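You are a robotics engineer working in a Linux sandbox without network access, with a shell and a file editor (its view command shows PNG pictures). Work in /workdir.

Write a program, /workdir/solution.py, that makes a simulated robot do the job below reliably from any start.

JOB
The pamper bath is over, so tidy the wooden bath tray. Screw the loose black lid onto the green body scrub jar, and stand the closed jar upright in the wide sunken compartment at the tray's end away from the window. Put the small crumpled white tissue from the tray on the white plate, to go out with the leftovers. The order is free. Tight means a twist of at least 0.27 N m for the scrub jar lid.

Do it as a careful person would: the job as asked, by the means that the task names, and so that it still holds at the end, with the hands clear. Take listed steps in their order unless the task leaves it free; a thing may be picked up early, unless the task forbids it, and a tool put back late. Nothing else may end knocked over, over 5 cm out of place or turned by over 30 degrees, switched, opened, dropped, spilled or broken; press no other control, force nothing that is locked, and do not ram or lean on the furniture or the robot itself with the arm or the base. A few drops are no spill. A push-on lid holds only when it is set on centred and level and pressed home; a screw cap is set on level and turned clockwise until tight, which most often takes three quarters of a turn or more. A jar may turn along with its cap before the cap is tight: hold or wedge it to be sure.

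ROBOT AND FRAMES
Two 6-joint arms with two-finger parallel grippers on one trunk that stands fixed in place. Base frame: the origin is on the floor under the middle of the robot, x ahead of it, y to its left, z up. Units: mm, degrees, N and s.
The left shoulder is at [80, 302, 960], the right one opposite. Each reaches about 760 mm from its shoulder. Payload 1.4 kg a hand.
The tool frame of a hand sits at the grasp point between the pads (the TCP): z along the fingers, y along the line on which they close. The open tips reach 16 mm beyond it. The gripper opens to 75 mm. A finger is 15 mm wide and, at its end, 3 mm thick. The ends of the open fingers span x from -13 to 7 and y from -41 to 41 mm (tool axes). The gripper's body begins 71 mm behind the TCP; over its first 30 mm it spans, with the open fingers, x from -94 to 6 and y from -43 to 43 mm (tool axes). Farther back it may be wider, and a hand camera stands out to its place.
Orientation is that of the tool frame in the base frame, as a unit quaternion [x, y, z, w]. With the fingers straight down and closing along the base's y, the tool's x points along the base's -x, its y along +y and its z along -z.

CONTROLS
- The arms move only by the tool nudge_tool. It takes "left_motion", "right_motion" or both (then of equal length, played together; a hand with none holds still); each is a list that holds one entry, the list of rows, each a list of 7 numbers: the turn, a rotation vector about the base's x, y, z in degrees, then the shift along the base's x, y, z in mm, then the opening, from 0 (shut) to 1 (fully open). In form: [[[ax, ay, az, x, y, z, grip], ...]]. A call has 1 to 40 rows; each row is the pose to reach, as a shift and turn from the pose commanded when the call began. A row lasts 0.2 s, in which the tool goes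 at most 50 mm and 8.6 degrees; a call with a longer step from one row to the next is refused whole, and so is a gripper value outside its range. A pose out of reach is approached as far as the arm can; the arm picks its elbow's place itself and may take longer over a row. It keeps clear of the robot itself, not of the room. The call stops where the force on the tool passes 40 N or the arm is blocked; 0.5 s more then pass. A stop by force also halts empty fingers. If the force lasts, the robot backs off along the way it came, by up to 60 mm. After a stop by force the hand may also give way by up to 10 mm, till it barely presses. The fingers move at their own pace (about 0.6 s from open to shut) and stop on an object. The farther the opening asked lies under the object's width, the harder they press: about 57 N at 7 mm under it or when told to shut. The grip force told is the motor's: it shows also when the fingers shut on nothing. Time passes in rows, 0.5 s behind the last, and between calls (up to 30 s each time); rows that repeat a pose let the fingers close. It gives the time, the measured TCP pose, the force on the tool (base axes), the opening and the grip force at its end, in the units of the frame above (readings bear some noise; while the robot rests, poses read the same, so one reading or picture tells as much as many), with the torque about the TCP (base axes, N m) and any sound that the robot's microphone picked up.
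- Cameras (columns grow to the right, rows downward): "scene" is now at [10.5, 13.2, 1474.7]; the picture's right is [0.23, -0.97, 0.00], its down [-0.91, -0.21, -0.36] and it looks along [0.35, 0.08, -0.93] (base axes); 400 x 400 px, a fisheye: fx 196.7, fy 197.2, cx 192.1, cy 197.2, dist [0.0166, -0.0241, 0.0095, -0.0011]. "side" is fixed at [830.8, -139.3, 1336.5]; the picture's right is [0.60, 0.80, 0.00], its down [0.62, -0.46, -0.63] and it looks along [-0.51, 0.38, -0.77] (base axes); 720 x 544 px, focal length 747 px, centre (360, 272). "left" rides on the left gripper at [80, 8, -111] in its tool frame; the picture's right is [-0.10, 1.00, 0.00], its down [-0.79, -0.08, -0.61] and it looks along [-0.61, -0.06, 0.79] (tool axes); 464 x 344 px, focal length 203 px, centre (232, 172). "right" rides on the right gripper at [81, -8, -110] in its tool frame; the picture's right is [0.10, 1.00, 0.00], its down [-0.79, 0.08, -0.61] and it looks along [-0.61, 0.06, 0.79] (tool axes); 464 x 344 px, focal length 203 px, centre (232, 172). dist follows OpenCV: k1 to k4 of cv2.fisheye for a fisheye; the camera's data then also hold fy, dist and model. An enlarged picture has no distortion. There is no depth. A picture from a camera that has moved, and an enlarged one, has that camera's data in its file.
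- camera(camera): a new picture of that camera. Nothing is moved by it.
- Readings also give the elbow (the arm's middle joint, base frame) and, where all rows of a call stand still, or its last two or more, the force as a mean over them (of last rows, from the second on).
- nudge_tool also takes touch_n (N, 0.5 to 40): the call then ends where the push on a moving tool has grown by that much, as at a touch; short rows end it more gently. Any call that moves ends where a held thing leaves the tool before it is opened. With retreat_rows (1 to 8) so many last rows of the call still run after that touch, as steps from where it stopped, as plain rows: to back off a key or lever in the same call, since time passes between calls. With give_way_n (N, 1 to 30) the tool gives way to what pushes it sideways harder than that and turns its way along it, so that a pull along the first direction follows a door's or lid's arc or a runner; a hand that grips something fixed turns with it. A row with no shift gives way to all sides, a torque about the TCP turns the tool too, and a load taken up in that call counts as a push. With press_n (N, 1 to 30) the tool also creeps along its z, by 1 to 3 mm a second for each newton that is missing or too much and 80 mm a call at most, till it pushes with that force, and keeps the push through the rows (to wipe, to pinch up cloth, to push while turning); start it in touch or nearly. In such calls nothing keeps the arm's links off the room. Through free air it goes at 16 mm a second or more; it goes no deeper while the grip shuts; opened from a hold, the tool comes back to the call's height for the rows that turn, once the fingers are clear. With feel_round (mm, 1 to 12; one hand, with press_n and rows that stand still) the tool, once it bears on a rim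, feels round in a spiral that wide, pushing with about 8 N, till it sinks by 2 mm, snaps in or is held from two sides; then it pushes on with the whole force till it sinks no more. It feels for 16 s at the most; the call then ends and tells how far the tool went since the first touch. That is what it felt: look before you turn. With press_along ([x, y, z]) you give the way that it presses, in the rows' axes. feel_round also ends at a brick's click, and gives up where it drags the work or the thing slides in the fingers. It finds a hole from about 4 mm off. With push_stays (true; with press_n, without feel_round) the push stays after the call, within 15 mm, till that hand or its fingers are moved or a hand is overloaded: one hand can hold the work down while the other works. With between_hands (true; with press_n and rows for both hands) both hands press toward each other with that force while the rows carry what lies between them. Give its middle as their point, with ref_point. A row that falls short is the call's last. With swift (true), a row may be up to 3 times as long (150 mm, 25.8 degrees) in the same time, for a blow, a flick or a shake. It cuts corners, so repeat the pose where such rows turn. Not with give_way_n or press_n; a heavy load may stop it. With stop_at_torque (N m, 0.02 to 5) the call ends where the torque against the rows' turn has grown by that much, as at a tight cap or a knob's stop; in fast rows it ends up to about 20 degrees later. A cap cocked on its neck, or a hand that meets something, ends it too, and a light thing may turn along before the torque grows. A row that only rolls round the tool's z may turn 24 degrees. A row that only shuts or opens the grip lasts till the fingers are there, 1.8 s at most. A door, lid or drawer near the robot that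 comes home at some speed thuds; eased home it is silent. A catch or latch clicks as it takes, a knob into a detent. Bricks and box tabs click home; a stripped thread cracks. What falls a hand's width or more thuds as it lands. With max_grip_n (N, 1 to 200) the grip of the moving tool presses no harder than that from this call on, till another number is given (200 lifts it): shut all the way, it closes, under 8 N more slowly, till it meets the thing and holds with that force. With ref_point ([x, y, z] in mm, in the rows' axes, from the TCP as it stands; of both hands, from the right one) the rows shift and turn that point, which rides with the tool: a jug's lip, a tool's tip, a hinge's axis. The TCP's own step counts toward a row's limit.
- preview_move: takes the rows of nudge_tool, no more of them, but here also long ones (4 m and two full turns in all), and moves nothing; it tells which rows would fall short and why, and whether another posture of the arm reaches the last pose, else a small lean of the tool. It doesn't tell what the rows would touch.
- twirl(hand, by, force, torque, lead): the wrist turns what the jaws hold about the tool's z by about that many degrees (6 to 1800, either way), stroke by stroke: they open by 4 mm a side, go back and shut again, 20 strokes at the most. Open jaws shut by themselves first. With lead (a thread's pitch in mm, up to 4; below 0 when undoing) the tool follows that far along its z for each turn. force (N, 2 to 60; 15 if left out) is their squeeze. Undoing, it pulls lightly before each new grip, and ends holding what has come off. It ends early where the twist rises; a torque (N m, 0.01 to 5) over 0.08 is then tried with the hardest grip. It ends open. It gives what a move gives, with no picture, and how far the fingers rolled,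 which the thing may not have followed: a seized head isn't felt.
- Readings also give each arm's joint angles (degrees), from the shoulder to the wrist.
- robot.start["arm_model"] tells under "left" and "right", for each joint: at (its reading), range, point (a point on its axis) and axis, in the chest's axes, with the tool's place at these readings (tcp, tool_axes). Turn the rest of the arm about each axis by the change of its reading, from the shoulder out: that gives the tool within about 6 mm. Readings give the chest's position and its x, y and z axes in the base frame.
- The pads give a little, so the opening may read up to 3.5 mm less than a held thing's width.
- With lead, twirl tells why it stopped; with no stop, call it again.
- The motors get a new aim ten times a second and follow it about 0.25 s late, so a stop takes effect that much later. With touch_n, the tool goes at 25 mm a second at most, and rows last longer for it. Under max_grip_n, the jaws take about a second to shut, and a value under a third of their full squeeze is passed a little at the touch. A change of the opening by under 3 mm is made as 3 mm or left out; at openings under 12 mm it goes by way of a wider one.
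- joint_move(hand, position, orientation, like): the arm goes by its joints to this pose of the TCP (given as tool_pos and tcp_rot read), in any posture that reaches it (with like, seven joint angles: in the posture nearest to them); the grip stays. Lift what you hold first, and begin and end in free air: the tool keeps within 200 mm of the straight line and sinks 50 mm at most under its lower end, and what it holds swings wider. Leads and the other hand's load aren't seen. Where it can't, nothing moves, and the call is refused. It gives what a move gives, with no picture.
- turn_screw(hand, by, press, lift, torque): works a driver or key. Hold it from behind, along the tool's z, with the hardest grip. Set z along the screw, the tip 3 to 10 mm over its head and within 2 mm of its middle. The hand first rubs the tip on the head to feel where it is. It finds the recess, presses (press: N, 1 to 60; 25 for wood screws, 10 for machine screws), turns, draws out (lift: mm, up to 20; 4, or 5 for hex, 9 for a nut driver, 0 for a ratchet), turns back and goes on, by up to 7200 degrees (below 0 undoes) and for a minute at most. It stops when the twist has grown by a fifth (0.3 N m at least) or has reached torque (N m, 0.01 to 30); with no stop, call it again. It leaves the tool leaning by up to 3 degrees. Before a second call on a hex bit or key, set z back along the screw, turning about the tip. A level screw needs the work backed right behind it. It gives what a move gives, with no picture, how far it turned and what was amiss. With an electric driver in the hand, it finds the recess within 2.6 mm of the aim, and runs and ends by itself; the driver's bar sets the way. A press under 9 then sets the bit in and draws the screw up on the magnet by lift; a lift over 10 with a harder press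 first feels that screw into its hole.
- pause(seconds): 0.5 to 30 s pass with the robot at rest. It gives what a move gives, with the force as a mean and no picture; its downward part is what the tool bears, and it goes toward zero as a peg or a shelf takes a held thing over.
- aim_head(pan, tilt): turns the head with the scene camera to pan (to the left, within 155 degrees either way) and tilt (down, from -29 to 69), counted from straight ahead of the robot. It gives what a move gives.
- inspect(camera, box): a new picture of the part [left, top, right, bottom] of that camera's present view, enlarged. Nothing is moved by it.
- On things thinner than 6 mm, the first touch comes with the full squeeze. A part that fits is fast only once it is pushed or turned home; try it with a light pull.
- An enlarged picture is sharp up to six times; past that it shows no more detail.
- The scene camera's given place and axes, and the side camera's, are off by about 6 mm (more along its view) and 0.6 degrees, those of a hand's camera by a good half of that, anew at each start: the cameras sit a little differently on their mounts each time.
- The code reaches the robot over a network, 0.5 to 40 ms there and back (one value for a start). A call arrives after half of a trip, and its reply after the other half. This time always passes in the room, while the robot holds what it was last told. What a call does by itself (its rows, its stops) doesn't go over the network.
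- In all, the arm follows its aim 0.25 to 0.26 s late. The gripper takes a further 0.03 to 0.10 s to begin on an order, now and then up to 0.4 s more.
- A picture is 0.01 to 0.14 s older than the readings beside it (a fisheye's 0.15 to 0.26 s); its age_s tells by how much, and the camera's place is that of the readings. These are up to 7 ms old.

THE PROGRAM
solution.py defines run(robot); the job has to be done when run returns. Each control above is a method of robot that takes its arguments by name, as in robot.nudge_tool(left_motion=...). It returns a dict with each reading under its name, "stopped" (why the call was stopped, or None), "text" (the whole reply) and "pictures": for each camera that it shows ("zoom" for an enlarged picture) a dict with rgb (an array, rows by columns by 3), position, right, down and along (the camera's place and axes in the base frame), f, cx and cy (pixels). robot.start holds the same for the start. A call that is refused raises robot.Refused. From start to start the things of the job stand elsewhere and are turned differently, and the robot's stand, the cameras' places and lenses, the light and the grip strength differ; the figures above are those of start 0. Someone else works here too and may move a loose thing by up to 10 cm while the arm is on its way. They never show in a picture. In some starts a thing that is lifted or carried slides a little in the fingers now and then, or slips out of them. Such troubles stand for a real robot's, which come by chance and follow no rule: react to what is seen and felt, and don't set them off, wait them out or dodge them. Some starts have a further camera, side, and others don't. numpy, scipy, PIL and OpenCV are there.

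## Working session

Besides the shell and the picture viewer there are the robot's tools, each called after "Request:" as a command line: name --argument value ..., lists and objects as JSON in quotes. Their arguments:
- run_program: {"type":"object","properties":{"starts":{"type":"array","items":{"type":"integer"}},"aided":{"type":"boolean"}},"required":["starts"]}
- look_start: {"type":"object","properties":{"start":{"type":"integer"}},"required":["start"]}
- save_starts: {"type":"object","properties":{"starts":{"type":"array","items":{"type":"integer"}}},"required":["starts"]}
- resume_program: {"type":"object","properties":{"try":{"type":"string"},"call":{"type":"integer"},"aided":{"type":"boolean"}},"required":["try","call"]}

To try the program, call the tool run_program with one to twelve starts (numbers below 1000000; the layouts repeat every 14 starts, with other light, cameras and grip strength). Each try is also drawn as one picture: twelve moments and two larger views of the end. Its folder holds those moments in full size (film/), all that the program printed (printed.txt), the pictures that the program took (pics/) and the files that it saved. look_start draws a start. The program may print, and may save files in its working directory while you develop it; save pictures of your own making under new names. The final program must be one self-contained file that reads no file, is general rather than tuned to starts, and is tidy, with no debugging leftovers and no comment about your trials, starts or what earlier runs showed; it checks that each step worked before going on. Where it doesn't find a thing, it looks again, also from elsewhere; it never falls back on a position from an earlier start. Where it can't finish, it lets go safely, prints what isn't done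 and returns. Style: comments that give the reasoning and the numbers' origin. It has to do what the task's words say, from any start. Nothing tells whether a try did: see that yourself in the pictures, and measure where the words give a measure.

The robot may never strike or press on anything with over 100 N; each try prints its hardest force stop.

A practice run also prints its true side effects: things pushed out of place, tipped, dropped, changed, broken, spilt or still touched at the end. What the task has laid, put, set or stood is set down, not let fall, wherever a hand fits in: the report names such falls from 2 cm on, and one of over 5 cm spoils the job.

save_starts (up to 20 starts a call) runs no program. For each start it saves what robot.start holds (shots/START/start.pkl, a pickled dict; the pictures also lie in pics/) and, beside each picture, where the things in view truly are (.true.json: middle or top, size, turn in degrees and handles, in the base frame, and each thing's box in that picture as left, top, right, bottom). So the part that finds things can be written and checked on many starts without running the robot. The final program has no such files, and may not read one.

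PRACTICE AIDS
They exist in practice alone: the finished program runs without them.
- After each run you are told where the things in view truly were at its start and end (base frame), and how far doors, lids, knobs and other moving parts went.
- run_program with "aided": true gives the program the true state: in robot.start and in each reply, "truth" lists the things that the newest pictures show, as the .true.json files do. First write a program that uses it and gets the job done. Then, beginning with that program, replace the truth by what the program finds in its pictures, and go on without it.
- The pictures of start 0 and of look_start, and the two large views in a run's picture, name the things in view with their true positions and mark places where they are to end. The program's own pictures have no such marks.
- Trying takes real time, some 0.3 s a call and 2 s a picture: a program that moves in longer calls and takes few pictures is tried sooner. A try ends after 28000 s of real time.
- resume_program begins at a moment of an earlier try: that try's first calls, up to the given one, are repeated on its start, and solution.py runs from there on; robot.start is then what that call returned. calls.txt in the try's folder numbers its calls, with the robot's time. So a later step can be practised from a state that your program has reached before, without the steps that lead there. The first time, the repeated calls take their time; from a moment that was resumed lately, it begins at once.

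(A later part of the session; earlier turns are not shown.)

```bash
cd /workdir; ls; cat build; wc -l src/*
```

```text
__pycache__
build
dev
m_scene.png
mk
mont.py
pics
runs
shots
solution.py
src
start0
tools_truth.py
v.png
v2.png
#!/bin/bash
# ./build -> final program; ./build rN -> development run with dev/dbg.py + dev/rN.py
cd /workdir
if [ -z "$1" ]; then cat src/*.py > solution.py; else cat src/*.py dev/dbg.py dev/$1.py > solution.py; fi
python3 -m py_compile solution.py && wc -l solution.py
   46 src/10_head.py
  269 src/20_arm.py
  140 src/30_view.py
  338 src/40_things.py
  203 src/50_bench.py
  398 src/60_jar.py
  118 src/70_tissue.py
   48 src/80_run.py
 1560 total
```

```bash
cd /workdir; cat src/10_head* src/20_arm* src/30_view*
```

```text
"""Tidy the bath tray: close the scrub jar, stand it in the end compartment, put the tissue on the plate."""
import functools

import cv2
import numpy as np
from scipy.optimize import least_squares
from scipy.spatial.transform import Rotation

UP = np.array([0.0, 0.0, 1.0])


class Trouble(Exception):
    """A step did not work out."""


def level(heading):
    """Horizontal unit vector at this azimuth."""
    return np.array([np.cos(np.radians(heading)), np.sin(np.radians(heading)), 0.0])


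def azimuth(vector):
    return np.degrees(np.arctan2(vector[1], vector[0]))


def turn(vector):
    """Rotation by a rotation vector in degrees."""
    return Rotation.from_rotvec(vector, degrees=True)


def tilting(axis, onto):
    """The least rotation that takes one direction onto another."""
    return Rotation.align_vectors([onto], [axis])[0]


def angle(axis, other=UP):
    return np.degrees(np.arccos(np.clip(axis @ other, -1, 1)))


def attitude(heading, lean):
    """Tool orientation with its camera facing `heading` and the fingers swung `lean` from straight down that way."""
    return turn(heading * UP) * turn([0, 180 - lean, 0])


def at_height(point, z):
    return np.array([point[0], point[1], z], float)


# ---------------------------------------------------------------- arms

JOINTS = [0, 1, 3, 4, 5, 6]                       # the model's third joint is fixed
STIFFNESS = np.radians([80, 80, 80, 10, 10, 10])  # N m per degree that a joint lies off its command
PLAY = np.array([0.18, 0.75, 0.27, 0.25, 0.3, 0.3])  # degrees by which friction makes a moving joint trail
WRIST_TO_TCP = np.array([45.0, 0.0, 200.0])       # in tool axes; an error of angle swings the TCP on this lever


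class Chain:
    """Kinematics of one arm, from the robot's own model."""

    def __init__(self, model, chest):
        self.at = np.array(model["at"])[JOINTS]
        self.limits = np.array(model["range"])[JOINTS]
        self.points = np.array(model["point"])[JOINTS] + chest
        axes = np.array(model["axis"])[JOINTS]
        self.axes = axes / np.linalg.norm(axes, axis=1)[:, None]
        self.tcp = np.array(model["tcp"]) + chest
        self.tool = Rotation.from_matrix(np.array(model["tool_axes"]).T)

    def forward(self, joints):
        """Tool position, orientation and Jacobian (per radian, in metres)."""
        rot, shift, points, axes = np.eye(3), np.zeros(3), [], []
        for point, axis, change in zip(self.points, self.axes, np.radians(joints - self.at)):
            points.append(rot @ point + shift)
            axes.append(rot @ axis)
            step = cv2.Rodrigues(axis * change)[0]
            shift = shift + rot @ (point - step @ point)
            rot = rot @ step
        tcp = rot @ self.tcp + shift
        jacobian = np.hstack([np.cross(axes, tcp - np.array(points)) / 1000, axes]).T
        return tcp, Rotation.from_matrix(rot) * self.tool, jacobian

    def inverse(self, position, orientation, near):
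        """The joints closest to `near` that reach the pose, or None."""
        joints = np.array(near, float)
        for _ in range(50):
            tcp, rot, jacobian = self.forward(joints)
            error = np.r_[(position - tcp) / 1000, (orientation * rot.inv()).as_rotvec()]
            if np.linalg.norm(error) < 1e-5:
                return joints
            step = np.linalg.solve(jacobian.T @ jacobian + 1e-6 * np.eye(6), jacobian.T @ error)
            joints += np.clip(np.degrees(step), -12, 12)
        return None

    def margin(self, joints):
        """Degrees left to the nearest joint limit."""
        if joints is None:
            return -np.inf
        return min((joints - self.limits[:, 0]).min(), (self.limits[:, 1] - joints).min())

    def comfort(self, joints):
        """The same for planning: with a nearly straight elbow the readings stray by centimetres, so that is a limit too."""
        return -np.inf if joints is None else min(self.margin(joints), joints[2] - 38)

    def clip(self, joints, spare):
        return np.clip(joints, self.limits[:, 0] + spare, self.limits[:, 1] - spare)

    def rows(self, start, path):
        """The path with joints put in between wherever a step is more than a row's 50 mm or 8.6 degrees."""
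        rows = []
        for first, last in zip([start] + path, path):
            (here, frame, _), (there, goal, _) = self.forward(first), self.forward(last)
            share = max(np.linalg.norm(there - here) / 45, np.degrees((goal * frame.inv()).magnitude()) / 8.2)
            rows += list(np.linspace(first, last, 2 + int(share))[1:])
        return rows


def eased(steps):
    """Fractions of a way, at most 1 / steps apart, that start and end softly: the arm overshoots a sudden stop."""
    count = int(np.ceil(steps)) + 3
    speed = np.minimum(1, np.minimum(np.arange(count) + 0.5, count - np.arange(count) - 0.5) / 3)
    return np.cumsum(speed) / speed.sum()


class Arm:
    """One arm, steered in true coordinates.

    Its readings are off by some millimetres and degrees, which the hand's camera measures (`skew`, `offset`).
    Its joints trail their command by friction and load, so the command is led by just that much.
    """

    def __init__(self, robot, side):
        self.robot, self.side, self.reply = robot, side, robot.start
        self.other = None             # the second arm
        self.chain = Chain(robot.start["arm_model"][side], np.array(robot.start["chest position"]))
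        self.skew, self.offset = Rotation.identity(), np.zeros(3)
        self.lens = self.to_tool(robot.start["pictures"][side]["position"])
        self.calibrated = False
        self.opening = 1.0
        self.grip = None              # width of what the fingers hold
        self.command = self.joints()
        self.bias = np.zeros(6)       # steady lag of the joints
        self.load = 0.0               # weight that the hand carries
        self.push = np.zeros(3)       # force that the tool is made to exert

    def read(self, name):
        return np.array(self.reply[f"{self.side}_{name}"])

    @property
    def position(self):
        return self.read("tool_pos") + self.misreading(self.orientation)

    @property
    def orientation(self):
        return self.skew * Rotation.from_quat(self.read("tcp_rot"))

    @property
    def heading(self):
        return azimuth(self.orientation.apply([0, 1, 0])) - 90

    def misreading(self, orientation):
        return self.offset + orientation.apply(WRIST_TO_TCP) - (self.skew.inv() * orientation).apply(WRIST_TO_TCP)

    def correct(self, rotation, shift):
        """Take note that the tool is truly turned and shifted by this much more than was thought."""
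        position = self.position + shift
        self.skew = turn(rotation) * self.skew
        self.offset = self.offset + position - self.position

    def to_world(self, point):
        return self.position + self.orientation.apply(point)

    def to_tool(self, point):
        return self.orientation.inv().apply(point - self.position)

    def joints(self):
        # The pose is read more finely than the joint angles are.
        angles = self.read("joint angles")[JOINTS]
        exact = self.chain.inverse(self.read("tool_pos"), Rotation.from_quat(self.read("tcp_rot")), angles)
        return angles if exact is None else exact

    def solve(self, position, orientation, near=None):
        near = self.joints() if near is None else near
        return self.chain.inverse(position - self.misreading(orientation), self.skew.inv() * orientation, near)

    def bend(self, joints, force):
        """Degrees by which the joints give way when the tool exerts this force."""
        return self.chain.forward(joints)[2][:3].T @ force / STIFFNESS

    def send(self, commands, **options):
        """Play joint commands as rows, which count from the last command."""
        commands = self.chain.rows(self.command, commands)
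        for first in range(0, len(commands), 40):
            origin, frame, _ = self.chain.forward(self.command)
            rows = []
            for self.command in commands[first:first + 40]:
                position, orientation, _ = self.chain.forward(self.command)
                rotation = (orientation * frame.inv()).as_rotvec(degrees=True)
                rows.append([float(x) for x in (*rotation, *(position - origin), self.opening)])
            self.reply = self.other.reply = self.robot.nudge_tool(**{f"{self.side}_motion": [rows]}, **options)
            lost = self.grip and self.read("grip_width") < 0.5 * self.grip
            if lost:
                self.grip, self.load = None, 0.0
            if self.reply["stopped"]:
                for arm in (self, self.other):   # a stop makes the measured pose the command, for both arms
                    arm.command, arm.push = arm.joints(), np.zeros(3)
                raise Trouble(self.reply["stopped"])
            if lost:
                raise Trouble(f"the {self.side} hand has lost what it held")

    def track(self, path, push=0.0, touching=False):
        """Pass through the joint positions, one a row, while the downward push fades over to `push` newtons."""
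        joints = self.joints()
        lag = self.command - joints - self.bias - self.bend(joints, self.push)
        play = np.clip(lag, -PLAY, PLAY)
        excess, commands, travel = lag - play, [], np.zeros(6)
        for i, ahead in enumerate(path):
            step, joints = ahead - joints, ahead
            # The lead swings over quickly when a joint reverses; `travel` is its way since then.
            play = np.clip(play + 8 * step, -PLAY, PLAY)
            travel = np.where(step * travel < 0, 0, travel) + step
            share = min(1.0, (i + 1) / min(len(path), 5))
            force = self.push + ((self.load - push) * UP - self.push) * share
            lead = self.bias + play + excess * (1 - share) + self.bend(joints, force)
            commands.append(self.chain.clip(joints + lead, 0.3))
        self.push = (self.load - push) * UP
        self.send(commands + commands[-1:])
        if not push and not touching:
            # Only joints that were really sliding tell their steady lag; the others may just be stuck.
            bias = self.bias + (joints - self.joints()) * np.where(np.abs(travel) > 0.3, 0.6, 0.3)
            self.bias = np.clip(bias, -2.5, 2.5)
            self.command = self.command - (bias - self.bias)   # no joint lags by more, so the command was misjudged

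    def follow(self, poses, slack=1.0, **options):
        """The same for poses; a joint that should pass its limit by up to `slack` degrees just stays there."""
        path = [self.joints()]
        for position, orientation in poses:
            path.append(self.solve(position, orientation, path[-1]))
            if self.chain.margin(path[-1]) < -slack or np.abs(path[-1] - path[-2]).max() > 25:
                raise Trouble(f"the {self.side} arm does not reach {position.round()}")
        self.track([self.chain.clip(joints, 1.0) for joints in path[1:]], **options)

    def glide(self, position, orientation):
        """Go to a pose with all joints turning evenly, on a curve that bends no joint further than its ends do."""
        start, end = self.joints(), self.solve(position, orientation, self.chain.at)
        if self.chain.margin(end) < 0:
            raise Trouble(f"the {self.side} arm does not reach {position.round()}")
        self.track([start + share * (end - start) for share in eased(np.abs(end - start).max() / 8)])

    def go(self, position, orientation=None, speed=30.0, **options):
        """Go straight to a pose, at up to `speed` mm a row."""
        start, frame = self.position, self.orientation
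        way = np.asarray(position) - start
        swing = np.zeros(3) if orientation is None else (orientation * frame.inv()).as_rotvec(degrees=True)
        steps = max(np.linalg.norm(way) / speed, np.linalg.norm(swing) / 6.5)
        self.follow([(start + way * s, turn(swing * s) * frame) for s in eased(steps)], **options)

    def sweep(self, pivot, axis, degrees, pace=6.0, **options):
        """Turn the tool about the axis through `pivot`, by `pace` degrees a row."""
        arm, frame = self.position - pivot, self.orientation
        swings = [turn(degrees * share * axis) for share in eased(abs(degrees) / pace)]
        self.follow([(pivot + swing.apply(arm), swing * frame) for swing in swings], **options)

    def sweep_room(self, pivot, axis, way):
        """How far the joints let the tool turn about that axis; `way` is 1 for anticlockwise, -1 for clockwise."""
        joints, arm, frame = self.joints(), self.position - pivot, self.orientation
        for degrees in range(0, 360, 3):
            swing = turn(way * (degrees + 3) * axis)
            joints = self.solve(pivot + swing.apply(arm), swing * frame, joints)
            if self.chain.comfort(joints) < 2.5:
                break
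        return degrees

    def twist(self, pivot, axis):
        """Torque on the tool about the axis through `pivot`."""
        return (self.read("ft_torque") + np.cross(self.position - pivot, self.read("ft_force")) / 1000) @ axis

    def settle(self, position, orientation=None, within=1.5, speed=8.0, tries=4):
        """Go to a pose in free air and correct until the reading agrees; returns what error is left."""
        orientation = self.orientation if orientation is None else orientation
        for _ in range(tries):
            self.go(position, orientation, speed)
            if np.linalg.norm(self.position - position) < within:
                break
        return np.linalg.norm(self.position - position)

    def grasp(self, least, most, thing, firmly=True):
        """Shut the fingers, which must stop at a width that fits the thing."""
        self.opening = 0.0
        # Under 8 N they close slowly; a knock would run through the tray and upset the fruit in the glass.
        self.send([self.command] * 2, max_grip_n=6)
        if firmly:
            self.send([self.command] * 2, max_grip_n=200)
        if not least < self.read("grip_width") < most:
            raise Trouble(f"the {self.side} hand missed the {thing}")
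        self.grip = self.read("grip_width")

    def open(self, width=75.0):
        self.opening, self.grip = min(width / 75, 1.0), None
        self.send([self.command] * 2)

    def release(self, width=75.0):
        """Open the hand without its jumping up as the weight leaves it."""
        self.load = 0.0
        self.go(self.position, touching=True)
        self.open(width)

    def set_down(self):
        """Lower what the hand holds in short steps until something bears it; the soft arm then pushes with some 4 N."""
        for _ in range(15):
            height = self.position[2]
            self.go(self.position - 8 * UP, speed=4, touching=True)
            if height - self.position[2] < 3:
                break

    def back_off(self, distance):
        self.go(self.to_world([0, 0, -distance]), speed=6, slack=20)


# ---------------------------------------------------------------- pictures

def ring(radius, z=0.0, count=48):
    """Points of a level circle round the origin, anticlockwise from above."""
    angles = np.linspace(0, 2 * np.pi, count, endpoint=False)
    return np.c_[radius * np.cos(angles), radius * np.sin(angles), np.full(count, z)]


def drum(radius, bottom, top):
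    return np.vstack([ring(radius, bottom, 24), ring(radius, top, 24)])


def lattice(spans, step):
    """Offsets `step` apart that fill +-spans."""
    ticks = [np.arange(-(span // step), span // step + 1) * step for span in spans]
    return np.stack(np.meshgrid(*ticks), -1).reshape(-1, len(spans))


def hand_shape(width):
    """Corners of the gripper's convex parts in tool axes: the two fingers and the body."""
    finger = np.array([[7, 0, 16], [-10, 0, 11], [7, 3, 16], [7, 0, -70], [7, 26, -66], [-90, 0, -70], [-90, 26, -66]])
    fingers = [(finger + [0, width / 2, 0]) * [1, sign, 1] for sign in (-1, 1)]
    body = np.array([[x, y, z] for x in (-94, 12) for y in (-60, 60) for z in (-64, -105)])
    return fingers + [body]


class View:
    """A picture together with the true place of its camera."""

    def __init__(self, picture, arm=None):
        self.rgb = picture["rgb"].astype(np.float32)
        self.f = picture["f"]
        self.middle = np.array([picture["cx"], picture["cy"]]) - 0.5   # the stated centre counts from the pixel's corner
        self.axes = np.array([picture[name] for name in ("right", "down", "along")], float)
        self.eye = np.array(picture["position"], float)
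        # Wood has next to no blue in it, so everything else stands out best in that channel.
        self.blue = cv2.GaussianBlur(np.sqrt(self.rgb[..., 2] + 3), (0, 0), 0.8)
        self.smooth = cv2.GaussianBlur(self.rgb, (0, 0), 1.2)
        self.clear = np.ones(self.blue.shape, np.float32)
        self.grid = np.eye(3)   # axes along which a search spreads
        if arm:
            self.axes, self.eye = arm.skew.apply(self.axes), arm.to_world(arm.lens)

    def project(self, points):
        local = (points - self.eye) @ self.axes.T
        return self.middle + self.f * local[..., :2] / np.maximum(local[..., 2:], 5.0)

    def ground(self, pixel, z):
        """The point at height z that shows at this pixel."""
        ray = np.r_[(pixel - self.middle) / self.f, 1] @ self.axes
        return self.eye + ray * (z - self.eye[2]) / ray[2]

    def facing(self, place):
        """Axes of the plane through the place that lies square to the line of sight; a ball looks round in it."""
        sight = (place - self.eye) / np.linalg.norm(place - self.eye)
        aside = np.cross(sight, self.axes[1])
        aside /= np.linalg.norm(aside)
        return np.array([aside, np.cross(sight, aside), sight])

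    def gap(self, place, step):
        """How far to either side of an edge to compare, in mm: the search's step, or the blur if that is more."""
        return max(step, 1.5 * np.linalg.norm(place - self.eye) / self.f)

    def shadow(self, corners):
        """The pixels that this convex body covers, with a small margin."""
        hull = cv2.convexHull(np.clip(self.project(corners), -5000, 5000).astype(np.int32))
        return cv2.polylines(cv2.fillConvexPoly(np.zeros_like(self.clear), hull, 1), [hull], True, 1, 5)

    def hide(self, corners):
        self.clear *= 1 - self.shadow(corners)

    def sample(self, image, pixels):
        """Image values at the pixels; nan where they are hidden or outside."""
        grid = pixels.reshape(-1, pixels.shape[-2], 2).astype(np.float32)
        values = cv2.remap(image, grid, None, cv2.INTER_LINEAR, borderMode=cv2.BORDER_REPLICATE)
        values[cv2.remap(self.clear, grid, None, cv2.INTER_NEAREST) == 0] = np.nan
        return values.reshape(pixels.shape[:-1] + image.shape[2:])

    def contrast(self, image, places, bright, dark, enough):
        """For each place, how well (-1 to 1) the `bright` points around it outshine their `dark` partners."""
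        gain = self.sample(image, self.project(places[:, None] + bright))
        gain -= self.sample(image, self.project(places[:, None] + dark))
        seen = np.isfinite(gain).sum(1)
        return np.nansum(np.tanh(gain / enough), 1) / np.maximum(seen, 0.6 * len(bright))

    def seek(self, score, guess, spans, step, finest):
        """The place within +-spans of the guess that scores best, by ever finer grids, and its score."""
        free = np.array(spans) > 0
        while True:
            places = guess + lattice(spans, step) @ self.grid
            scores = score(places, step)
            guess = places[scores.argmax()]
            if step <= finest:
                return guess, scores.max()
            spans, step = 1.5 * step * free, step / 2

    def edges(self, image, points, ahead, reach, either):
        """Look sideways from each point of an outline for the steepest rise to its left, as seen going `ahead`.

        With `either`, a fall counts as well.
        """
        pixels = self.project(points)
        along = self.project(points + ahead) - pixels
        along /= np.linalg.norm(along, axis=1)[:, None] + 1e-9
        left = along[:, ::-1] * [1, -1]
        ticks = np.arange(-reach - 1.5, reach + 1.6, 0.5)
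        across = pixels[:, None] + ticks[:, None] * left[:, None]
        profile = np.mean([self.sample(image, across + k * along[:, None]) for k in (-1.5, 0, 1.5)], 0)
        rise = np.nan_to_num(profile[:, 4:] - profile[:, :-4])
        signs = np.sign(rise) if either else np.ones_like(rise)
        rise = rise * signs
        best = rise[:, 1:-1].argmax(1) + 1
        before, peak, after = (rise[np.arange(len(best)), best + k] for k in (-1, 0, 1))
        nudge = np.clip(0.5 * (after - before) / (2 * peak - before - after + 1e-6), -1, 1)
        # Light bleeds a third of a pixel into the dark side of an edge.
        found = pixels + (ticks[best + 2] + 0.5 * nudge + 0.3 * signs[np.arange(len(best)), best])[:, None] * left
        return found, left, np.where(np.isfinite(profile[:, len(ticks) // 2]), peak, np.nan)

    def fit(self, image, outline, guess, spread, reach, faint=0.5, rivals=2, either=False):
        """Parameters that lay `outline(parameters)` on the picture's edges, and the share of it that then matches.

        The parameters are expected within `spread` of zero. A point matches if it lies on the steepest edge
        within `rivals` pixels of it.
        """
        def misses(parameters):
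            return ((self.project(outline(parameters)[0]) - found) * left).sum(1)[strength > faint]

        def costs(parameters):
            # Wrong edges weigh little; neighbouring points err together, so each counts for a fraction.
            miss = misses(parameters) / max(reach / 5, 0.5)
            return np.r_[0.6 * np.sign(miss) * np.sqrt(np.log1p(miss ** 2)), parameters / spread]

        while reach >= 2:
            found, left, strength = self.edges(image, *outline(guess), reach, either)
            guess = least_squares(costs, guess, x_scale=spread, method="lm", max_nfev=25 * len(guess)).x
            reach /= 2
        found, left, strength = self.edges(image, *outline(guess), rivals, either)
        return guess, (np.abs(misses(guess)) < 1).sum() / max(np.isfinite(strength).sum(), 20)
```

```bash
cd /workdir; cat src/40_things*
```

```text
# ---------------------------------------------------------------- things

# Sizes and heights of the things, as measured on them.
DECK, FLOOR = 588.0, 570.0                 # the tray's top and the compartment's floor
RAIL, END_BAR, END_FOOT = 592.5, 595.2, 574.0   # the frame: top of its sides, top and foot of its end
TRAY_HALF = 117.4
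SLOT = 88.0                                # middle of the wide compartment, from the tray's near end
PLATE_RADIUS, PLATE_RIM, PLATE_WELL = 97.4, 604.8, 593.0
JAR_RADIUS, BASE_RADIUS = 37.4, 35.0       # its body, and the flat of its bottom
JAR_HEIGHT, CLOSED_HEIGHT = 82.0, 85.0
LABEL = (18.0, 55.5)                       # the green label's edges, above the jar's bottom
THREAD_RADIUS, THREAD_DEPTHS = 34.3, (4.0, 8.6)   # the two white rings of the neck, below the rim
LID_RADIUS, LID_HEIGHT = 37.4, 14.0
TISSUE_HEIGHT = 32.0
WRAPPER_RADIUS, WRAPPER_HEIGHT = 27.0, 22.0
GLASS_FOOT, GLASS_BOWL = 35.0, (47.0, 680.0, 806.0)   # radius; radius, bottom and top

# Outline of a finger as its camera sees it, in tool axes with y counted from the pad.
FINGER = np.array([[-25.4, 0, -14], [-9.3, 0, 10.5], [5.3, 0, 16], [6.4, 3, 16], [7, 7.8, -13.3], [7, 14.7, -30]])


def circle(radius, z=0.0, count=48):
    """Points of a ring and the way on from each."""
    points = ring(radius, z, count)
    return points, np.cross(UP, points) / radius


def stroke(start, end, spacing):
    """Points along a line and the way on from each."""
    length = np.linalg.norm(end - start)
    count = max(int(length / spacing), 3)
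    return start + np.outer(np.arange(count) + 0.5, end - start) / count, np.tile((end - start) / length, (count, 1))


def joined(pieces):
    return tuple(np.vstack(part) for part in zip(*pieces))


class Tray:
    """Places on the tray: `across` to the right of its middle line, `along` from its near end toward the window."""

    def __init__(self, end, heading):
        self.end, self.heading = at_height(end, 0), heading
        self.axes = np.array([level(heading - 90), level(heading), UP])

    def point(self, across, along, z):
        return self.end + np.array([across, along, z]) @ self.axes

    def local(self, point):
        return (point - self.end) @ self.axes.T

    def outline(self, eye, overhang=0.0):
        """The frame's outer edges, clockwise, but for sides whose wall shows to an eye more than `overhang` outside."""
        across, along, _ = self.local(eye)
        lines = []
        if along > -overhang:
            end = END_BAR if along > 0 else END_FOOT
            lines.append(((TRAY_HALF - 8, 0, end), (8 - TRAY_HALF, 0, end)))
        for first, last in ((12, 296), (388, 560)):   # both rails are interrupted beside the plate
            if across > -TRAY_HALF - overhang:
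                lines.append(((-TRAY_HALF, first, RAIL), (-TRAY_HALF, last, RAIL)))
            if across < TRAY_HALF + overhang:
                lines.append(((TRAY_HALF, last, RAIL), (TRAY_HALF, first, RAIL)))
        return joined(stroke(self.point(*a), self.point(*b), 8.0) for a, b in lines)


def find_lens(arm, view):
    """Where the camera really sits on the hand, from where the fingertips show; returns how well they matched."""
    points, ahead = joined(stroke(a, b, 2.5) for a, b in zip(FINGER, FINGER[1:]))
    points = points + [0, arm.read("grip_width") / 2, 0]
    points, ahead = (np.vstack([half, half * [1, -1, 1]]) for half in (points, ahead))
    points = arm.to_world(points)
    aside = np.cross(arm.orientation.apply(ahead), points - view.eye)
    aside /= np.linalg.norm(aside, axis=1)[:, None]
    image = cv2.GaussianBlur(np.sqrt(view.rgb + 3), (0, 0), 0.8)

    def score(shifts, step):
        # The ground may be lighter or darker than the fingers, so any change of colour counts.
        moved, gap = points - arm.orientation.apply(shifts)[:, None], max(0.7 * step, 0.35) * aside
        change = view.sample(image, view.project(moved + gap)) - view.sample(image, view.project(moved - gap))
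        return np.tanh(np.linalg.norm(np.nan_to_num(change), axis=-1) / 1.5).mean(1)

    shift, match = view.seek(score, np.zeros(3), (12, 12, 14), 2.0, 0.125)
    return arm.lens + shift, match


def find_tray(view):
    """The tray as the head sees it: a dark strip of known width whose one end points to the robot."""
    image = cv2.GaussianBlur(view.blue, (0, 0), 1.5)
    plan = np.array([(side, along) for side in (-1, 1) for along in range(25, 500, 40)]
                    + [(across, 0) for across in np.linspace(-0.8, 0.8, 12)], float)
    inside = np.c_[plan[:, 0] * (TRAY_HALF - 8), np.maximum(plan[:, 1], 8), np.zeros(len(plan))]
    outside = inside + np.where(plan[:, 1:] > 0, plan[:, :1] * [28, 0, 0], [0, -34, 0])
    middle, best = view.ground(np.array(view.blue.shape[::-1]) / 2, RAIL), (-1, None)
    for heading in range(-30, 121, 3):
        axes = Tray(middle, heading).axes
        ends = middle + lattice((130, 200, 0), 10.0) @ axes - 330 * axes[1]
        scores = view.contrast(image, ends, outside @ axes, inside @ axes, 3.0)
        best = max(best, (scores.max(), Tray(ends[scores.argmax()], heading)), key=lambda pair: pair[0])
    rough = best[1]

    def moved(change):
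        return Tray(rough.point(change[0], change[1], 0), rough.heading + change[2])

    points, ahead = rough.outline(view.eye, np.inf)

    def outline(change):
        swing = turn(change[2] * UP)
        return moved(change).end + swing.apply(points - rough.end), swing.apply(ahead)

    return moved(view.fit(view.blue, outline, np.zeros(3), np.array([20, 20, 3.0]), 8)[0]), best[0]


def find_plate(view, guess, span):
    def score(places, step):
        gap = view.gap(guess, step)
        return view.contrast(view.blue, places, ring(PLATE_RADIUS - gap), ring(PLATE_RADIUS + gap), 4.0)

    return view.seek(score, at_height(guess, PLATE_RIM), (span, span, 0), 4.0, 0.25)


def find_lid(view, guess, spans):
    """Middle of the loose lid's top. It is grey, and so both lighter in blue and less red than the wood."""
    tint = np.log((view.smooth[..., 2] + 6) / (view.smooth[..., 0] + 6))
    grey = np.where(view.smooth.mean(2) < 110, tint, -0.5)

    def score(places, step):
        gap = view.gap(guess, step)
        inner, outer = ring(LID_RADIUS - gap), ring(LID_RADIUS + gap)
        edge = view.contrast(view.blue, places, inner, outer, 1.5)
        return edge if step < 2 else (edge + view.contrast(grey, places, 0.7 * inner, 1.2 * outer, 0.25)) / 2

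    return view.seek(score, at_height(guess, DECK + LID_HEIGHT), spans, 4.0, 0.25)


def fit_round(view, image, outline, place, axis, starts=(np.zeros(3),), **options):
    """Place and axis of a round thing, and how well they match; `outline(place, axis)` draws it."""
    def moved(change):
        return place + change[:3], turn(change[3:]).apply(axis)

    fits = [view.fit(image, lambda change: outline(*moved(change)), np.r_[start, 0, 0, 0], np.repeat([7, 6.0], 3), 16,
                     **options) for start in starts]
    change, match = max(fits, key=lambda pair: pair[1])
    return moved(change), match


def disc(radius, top, axis, count):
    front = np.cross([0, 1, 0], axis)
    frame = np.array([front, np.cross(axis, front), axis * np.linalg.norm(front)]) / np.linalg.norm(front)
    points, ahead = circle(radius, count=count)
    return top + points @ frame, ahead @ frame


def fit_lying_lid(view, guess, span):
    """Top and axis of the lid from close by, where its size also tells its height."""
    rough = find_lid(view, guess, (span, span, 0))[0]
    return fit_round(view, view.blue, lambda top, axis: disc(LID_RADIUS, top, axis, 64), rough, UP)


def fit_raised_lid(view, guess, axis):
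    """The same in the hand or on the jar, where the ground may be lighter or darker and its lower edge shows too."""
    near = (disc(1, 0, axis, 48)[0] @ (view.eye - guess)) > 1.3 * LID_RADIUS

    def outline(top, tilted):
        points, ahead = disc(LID_RADIUS - 0.5, top, tilted, 48)   # its ribs make it look a little smaller
        return joined([(points, ahead), (points[near] - LID_HEIGHT * tilted, ahead[near])])

    aside = view.facing(guess)[0]
    starts = lattice((5, 5), 5.0) @ np.array([np.cross(aside, axis), axis])
    return fit_round(view, view.blue, outline, guess, axis, starts, faint=0.3, rivals=4, either=True)


def greenness(view):
    """Bright where the jar's label shows. Cheese and candle light lack blue as well, but are redder than green."""
    red, green, blue = np.moveaxis(view.smooth + 8, -1, 0)
    return np.clip(np.log(green / blue) - 4 * np.maximum(np.log(red / green) - 0.05, 0), 0, 0.8)


def label_outline(eye, bottom, axis, inward=0.0):
    """The border of the label's part that faces the eye, anticlockwise: its lower and upper edge and its two sides."""
    front = eye - bottom - axis * ((eye - bottom) @ axis)
    limit = np.arccos(min(JAR_RADIUS / np.linalg.norm(front), 0.9))
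    front /= np.linalg.norm(front)
    angles = np.linspace(-limit, limit, 20)[:, None]
    spokes = np.cos(angles) * front + np.sin(angles) * np.cross(axis, front)
    arc, onward = JAR_RADIUS * spokes[2:-2], np.cross(axis, spokes[2:-2])
    heights, upward = np.linspace(LABEL[0] + 4, LABEL[1] - 4, 12)[:, None] * axis, np.tile(axis, (12, 1))
    return [(arc + axis * (LABEL[0] + 2 * inward), onward), (arc + axis * (LABEL[1] - 2 * inward), -onward),
            ((JAR_RADIUS - inward) * spokes[-1] + heights, upward),
            ((JAR_RADIUS - inward) * spokes[0] + heights, -upward)]


def find_label(view, guess, spans, axis=UP):
    """Middle of the jar's bottom, by its green label."""
    image = greenness(view)

    def score(places, step):
        middle, gap = places.mean(0), view.gap(guess, step)
        inner, outer = (joined(label_outline(view.eye, middle, axis, inward))[0] for inward in (gap, -gap))
        return view.contrast(image, places, inner, outer, 0.4)

    return view.seek(score, guess, spans, 4.0, 0.25)


def fit_label(view, guess, axis, spans):
    """The jar from close by: the middle of its bottom, its axis, and how well they match."""
    def outline(middle, tilted):
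        bottom = middle - np.mean(LABEL) * tilted
        points, ahead = joined(label_outline(view.eye, bottom, tilted))
        return bottom + points, ahead

    rough = find_label(view, guess, spans, axis)[0] + np.mean(LABEL) * axis
    (middle, axis), match = fit_round(view, greenness(view), outline, rough, axis, faint=0.1)
    return (middle - np.mean(LABEL) * axis, axis), match


def fit_closed_jar(view, guess, axis, spans):
    """The same for the closed jar: its lid, and the end that faces the eye, tell its tilt much better."""
    half = CLOSED_HEIGHT / 2
    radius, height = (LID_RADIUS, CLOSED_HEIGHT) if (view.eye - guess) @ axis > half else (BASE_RADIUS, 2.0)

    def outline(middle, tilted):
        bottom = middle - half * tilted
        label = label_outline(view.eye, bottom, tilted)
        lid = label[0][0] + (CLOSED_HEIGHT - LID_HEIGHT + 1 - LABEL[0]) * tilted
        end, round_end = disc(radius, height * tilted, tilted, 40)
        points, ahead = joined([*label, (lid, label[0][1]), (end, -round_end)])
        return bottom + points, ahead

    # In this mixture the bare jar is darkest, then come its lid and its bottom, the wood, and the label.
    image = 8 * greenness(view) - view.blue
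    rough = find_label(view, guess, spans, axis)[0] + half * axis
    (middle, axis), match = fit_round(view, image, outline, rough, axis, lattice((0, 0, 8), 8.0), faint=0.2, rivals=3)
    return (middle - half * axis, axis), match


def fit_jar(view, guess, axis):
    """Bottom and axis of the standing jar, and whether its lid is on."""
    for fit in (fit_label, fit_closed_jar):
        (bottom, tilted), match = fit(view, guess + np.mean(LABEL) * (UP - axis), axis, (56, 56, 16))
        rim, mouth = find_mouth(view, bottom + JAR_HEIGHT * tilted, tilted, (10, 10, 12))
        if mouth > 0.42:
            return (rim - JAR_HEIGHT * tilted, tilted, False), (match + mouth) / 2
    return (bottom, tilted, True), match


def find_jar(view, guess):
    """The jar may have been moved, or may lean on one of the tray's bars after a slip."""
    best = fit_jar(view, guess, UP)
    if best[1] < 0.45 or angle(best[0][1]) > 8:
        for heading in range(0, 360, 45):
            best = max(best, fit_jar(view, guess, turn(25 * level(heading)).apply(UP)), key=lambda pair: pair[1])
    return best


def find_mouth(view, guess, axis, spans):
    """Middle of the open jar's mouth, by the two white thread rings that frame the darker scrub."""
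    rings = tilting(UP, axis).apply(np.vstack([ring(THREAD_RADIUS, -depth) for depth in THREAD_DEPTHS]))
    scrub = tilting(UP, axis).apply(np.vstack([ring(THREAD_RADIUS - 9, -8)] * 2))

    def score(places, step):
        blur = 0.4 * step * view.f / np.linalg.norm(guess - view.eye)
        return view.contrast(cv2.GaussianBlur(view.blue, (0, 0), blur), places, rings, scrub, 6.0)

    return view.seek(score, guess, spans, 2.0, 0.25)


def ripple(view, places, patch):
    """By what share the brightness varies from millimetre to millimetre on this patch round each place."""
    millimetre = view.f / np.linalg.norm(places.mean(0) - view.eye)
    blue = np.log(cv2.GaussianBlur(view.rgb[..., 2], (0, 0), millimetre) + 8)
    detail = np.abs(blue - cv2.GaussianBlur(blue, (0, 0), 3 * millimetre))
    return np.median(view.sample(detail, view.project(places[:, None] + patch)), axis=1)


def find_tissue(view, guess, spans):
    """The tissue's middle: a white, creased lump with darker ground all round."""
    guess = at_height(guess, DECK + TISSUE_HEIGHT / 2)
    plane = view.facing(guess)
    core, around = (np.vstack([ring(a, 0, 8), ring(b, 0, 16)]) @ plane for a, b in ((3, 8), (34, 27)))
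    white = cv2.GaussianBlur(np.sqrt(view.rgb.min(2) + 3), (0, 0), 1.5 * view.f / np.linalg.norm(guess - view.eye))
    place, match = view.seek(lambda places, _: view.contrast(white, places, core, around, 6.0), guess, spans, 4.0, 2.0)
    # The soap is a white lump too, but its smooth top ripples by under 5 %, the paper by over 7 %.
    if not ripple(view, place[None], lattice((9, 9, 0), 3.0) @ plane)[0] > 0.06:
        return place, 0.0
    # The lump is ragged, so the centroid of its light part tells its middle better than its outline does.
    patch = lattice((26, 26, 0), 2.0)
    patch = place + patch[np.linalg.norm(patch, axis=1) <= 26] @ plane
    shades = np.nan_to_num(view.sample(white, view.project(patch)))
    dark, light = np.percentile(shades, (20, 95))
    weights = np.clip(5 * (shades - dark) / (light - dark + 1e-6) - 1.5, 1e-6, 1)
    return view.ground(view.project(weights @ patch / weights.sum()), guess[2]), match


def find_wrapper(view, guess, span):
    """The crumpled wrapper, which is the only blue thing on the tray."""
    blueness = np.clip(np.log((view.smooth[..., 2] + 6) / (view.smooth[..., 1] + 6)), 0, 0.4)
    inner = np.vstack([ring(WRAPPER_RADIUS - 7, 0, 24), ring(10, 0, 24)])
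    outer = np.vstack([ring(WRAPPER_RADIUS + 7, 0, 24)] * 2)
    return view.seek(lambda places, _: view.contrast(blueness, places, inner, outer, 0.3),
                     at_height(guess, DECK + WRAPPER_HEIGHT / 2), (span, span, 0), 4.0, 1.0)


def find_glass(view, guess, span):
    """The wine glass, by the light edge of its foot."""
    edge = np.vstack([ring(GLASS_FOOT)] * 2)
    beside = np.vstack([ring(GLASS_FOOT - 5), ring(GLASS_FOOT + 5)])

    def score(places, step):
        return view.contrast(view.blue, places, edge, beside, 1.5)

    return view.seek(score, at_height(guess, DECK + 2), (span, span, 0), 2.0, 1.0)


def find_free_spot(view, plate):
    """The place near the plate's middle with the most bare china round it."""
    around = np.vstack([ring(radius, 0, 16) for radius in (8, 18, 28, 38)])
    offsets = lattice((40, 40, 0), 4.0)
    offsets = offsets[np.linalg.norm(offsets, axis=1) <= 40]
    places = at_height(plate, PLATE_WELL) + offsets
    shades = np.nan_to_num(view.sample(view.blue, view.project(places[:, None] + around)))
    bare = shades > 0.8 * np.percentile(shades, 85)
    return places[(bare.mean(1) - 0.002 * np.linalg.norm(offsets, axis=1)).argmax()]


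def tissue_on_plate(view, plate):
    """How plainly the tissue shows on the plate, from 1 up: as a creased patch with none of the food's warm colours."""
    offsets = lattice((64, 64, 0), 4.0)
    places = at_height(plate, PLATE_WELL + TISSUE_HEIGHT / 2) + offsets[np.linalg.norm(offsets, axis=1) <= 64]
    patch = lattice((12, 12, 0), 3.0)
    shades = np.log(cv2.GaussianBlur(view.rgb, (0, 0), view.f / np.linalg.norm(plate - view.eye)) + 8)
    tints = view.sample(shades[..., 2] - shades[..., 0], view.project(places[:, None] + patch))
    white = np.percentile(tints, 10, axis=1) > np.nanpercentile(tints, 70) - 0.12
    creases = ripple(view, places, patch)
    # Grain and shadows ripple the china's brightness by up to 2 %, creases that of paper by 6 % and more.
    return np.where(white, creases - np.nanpercentile(creases, 20), 0).max() / 0.038
```

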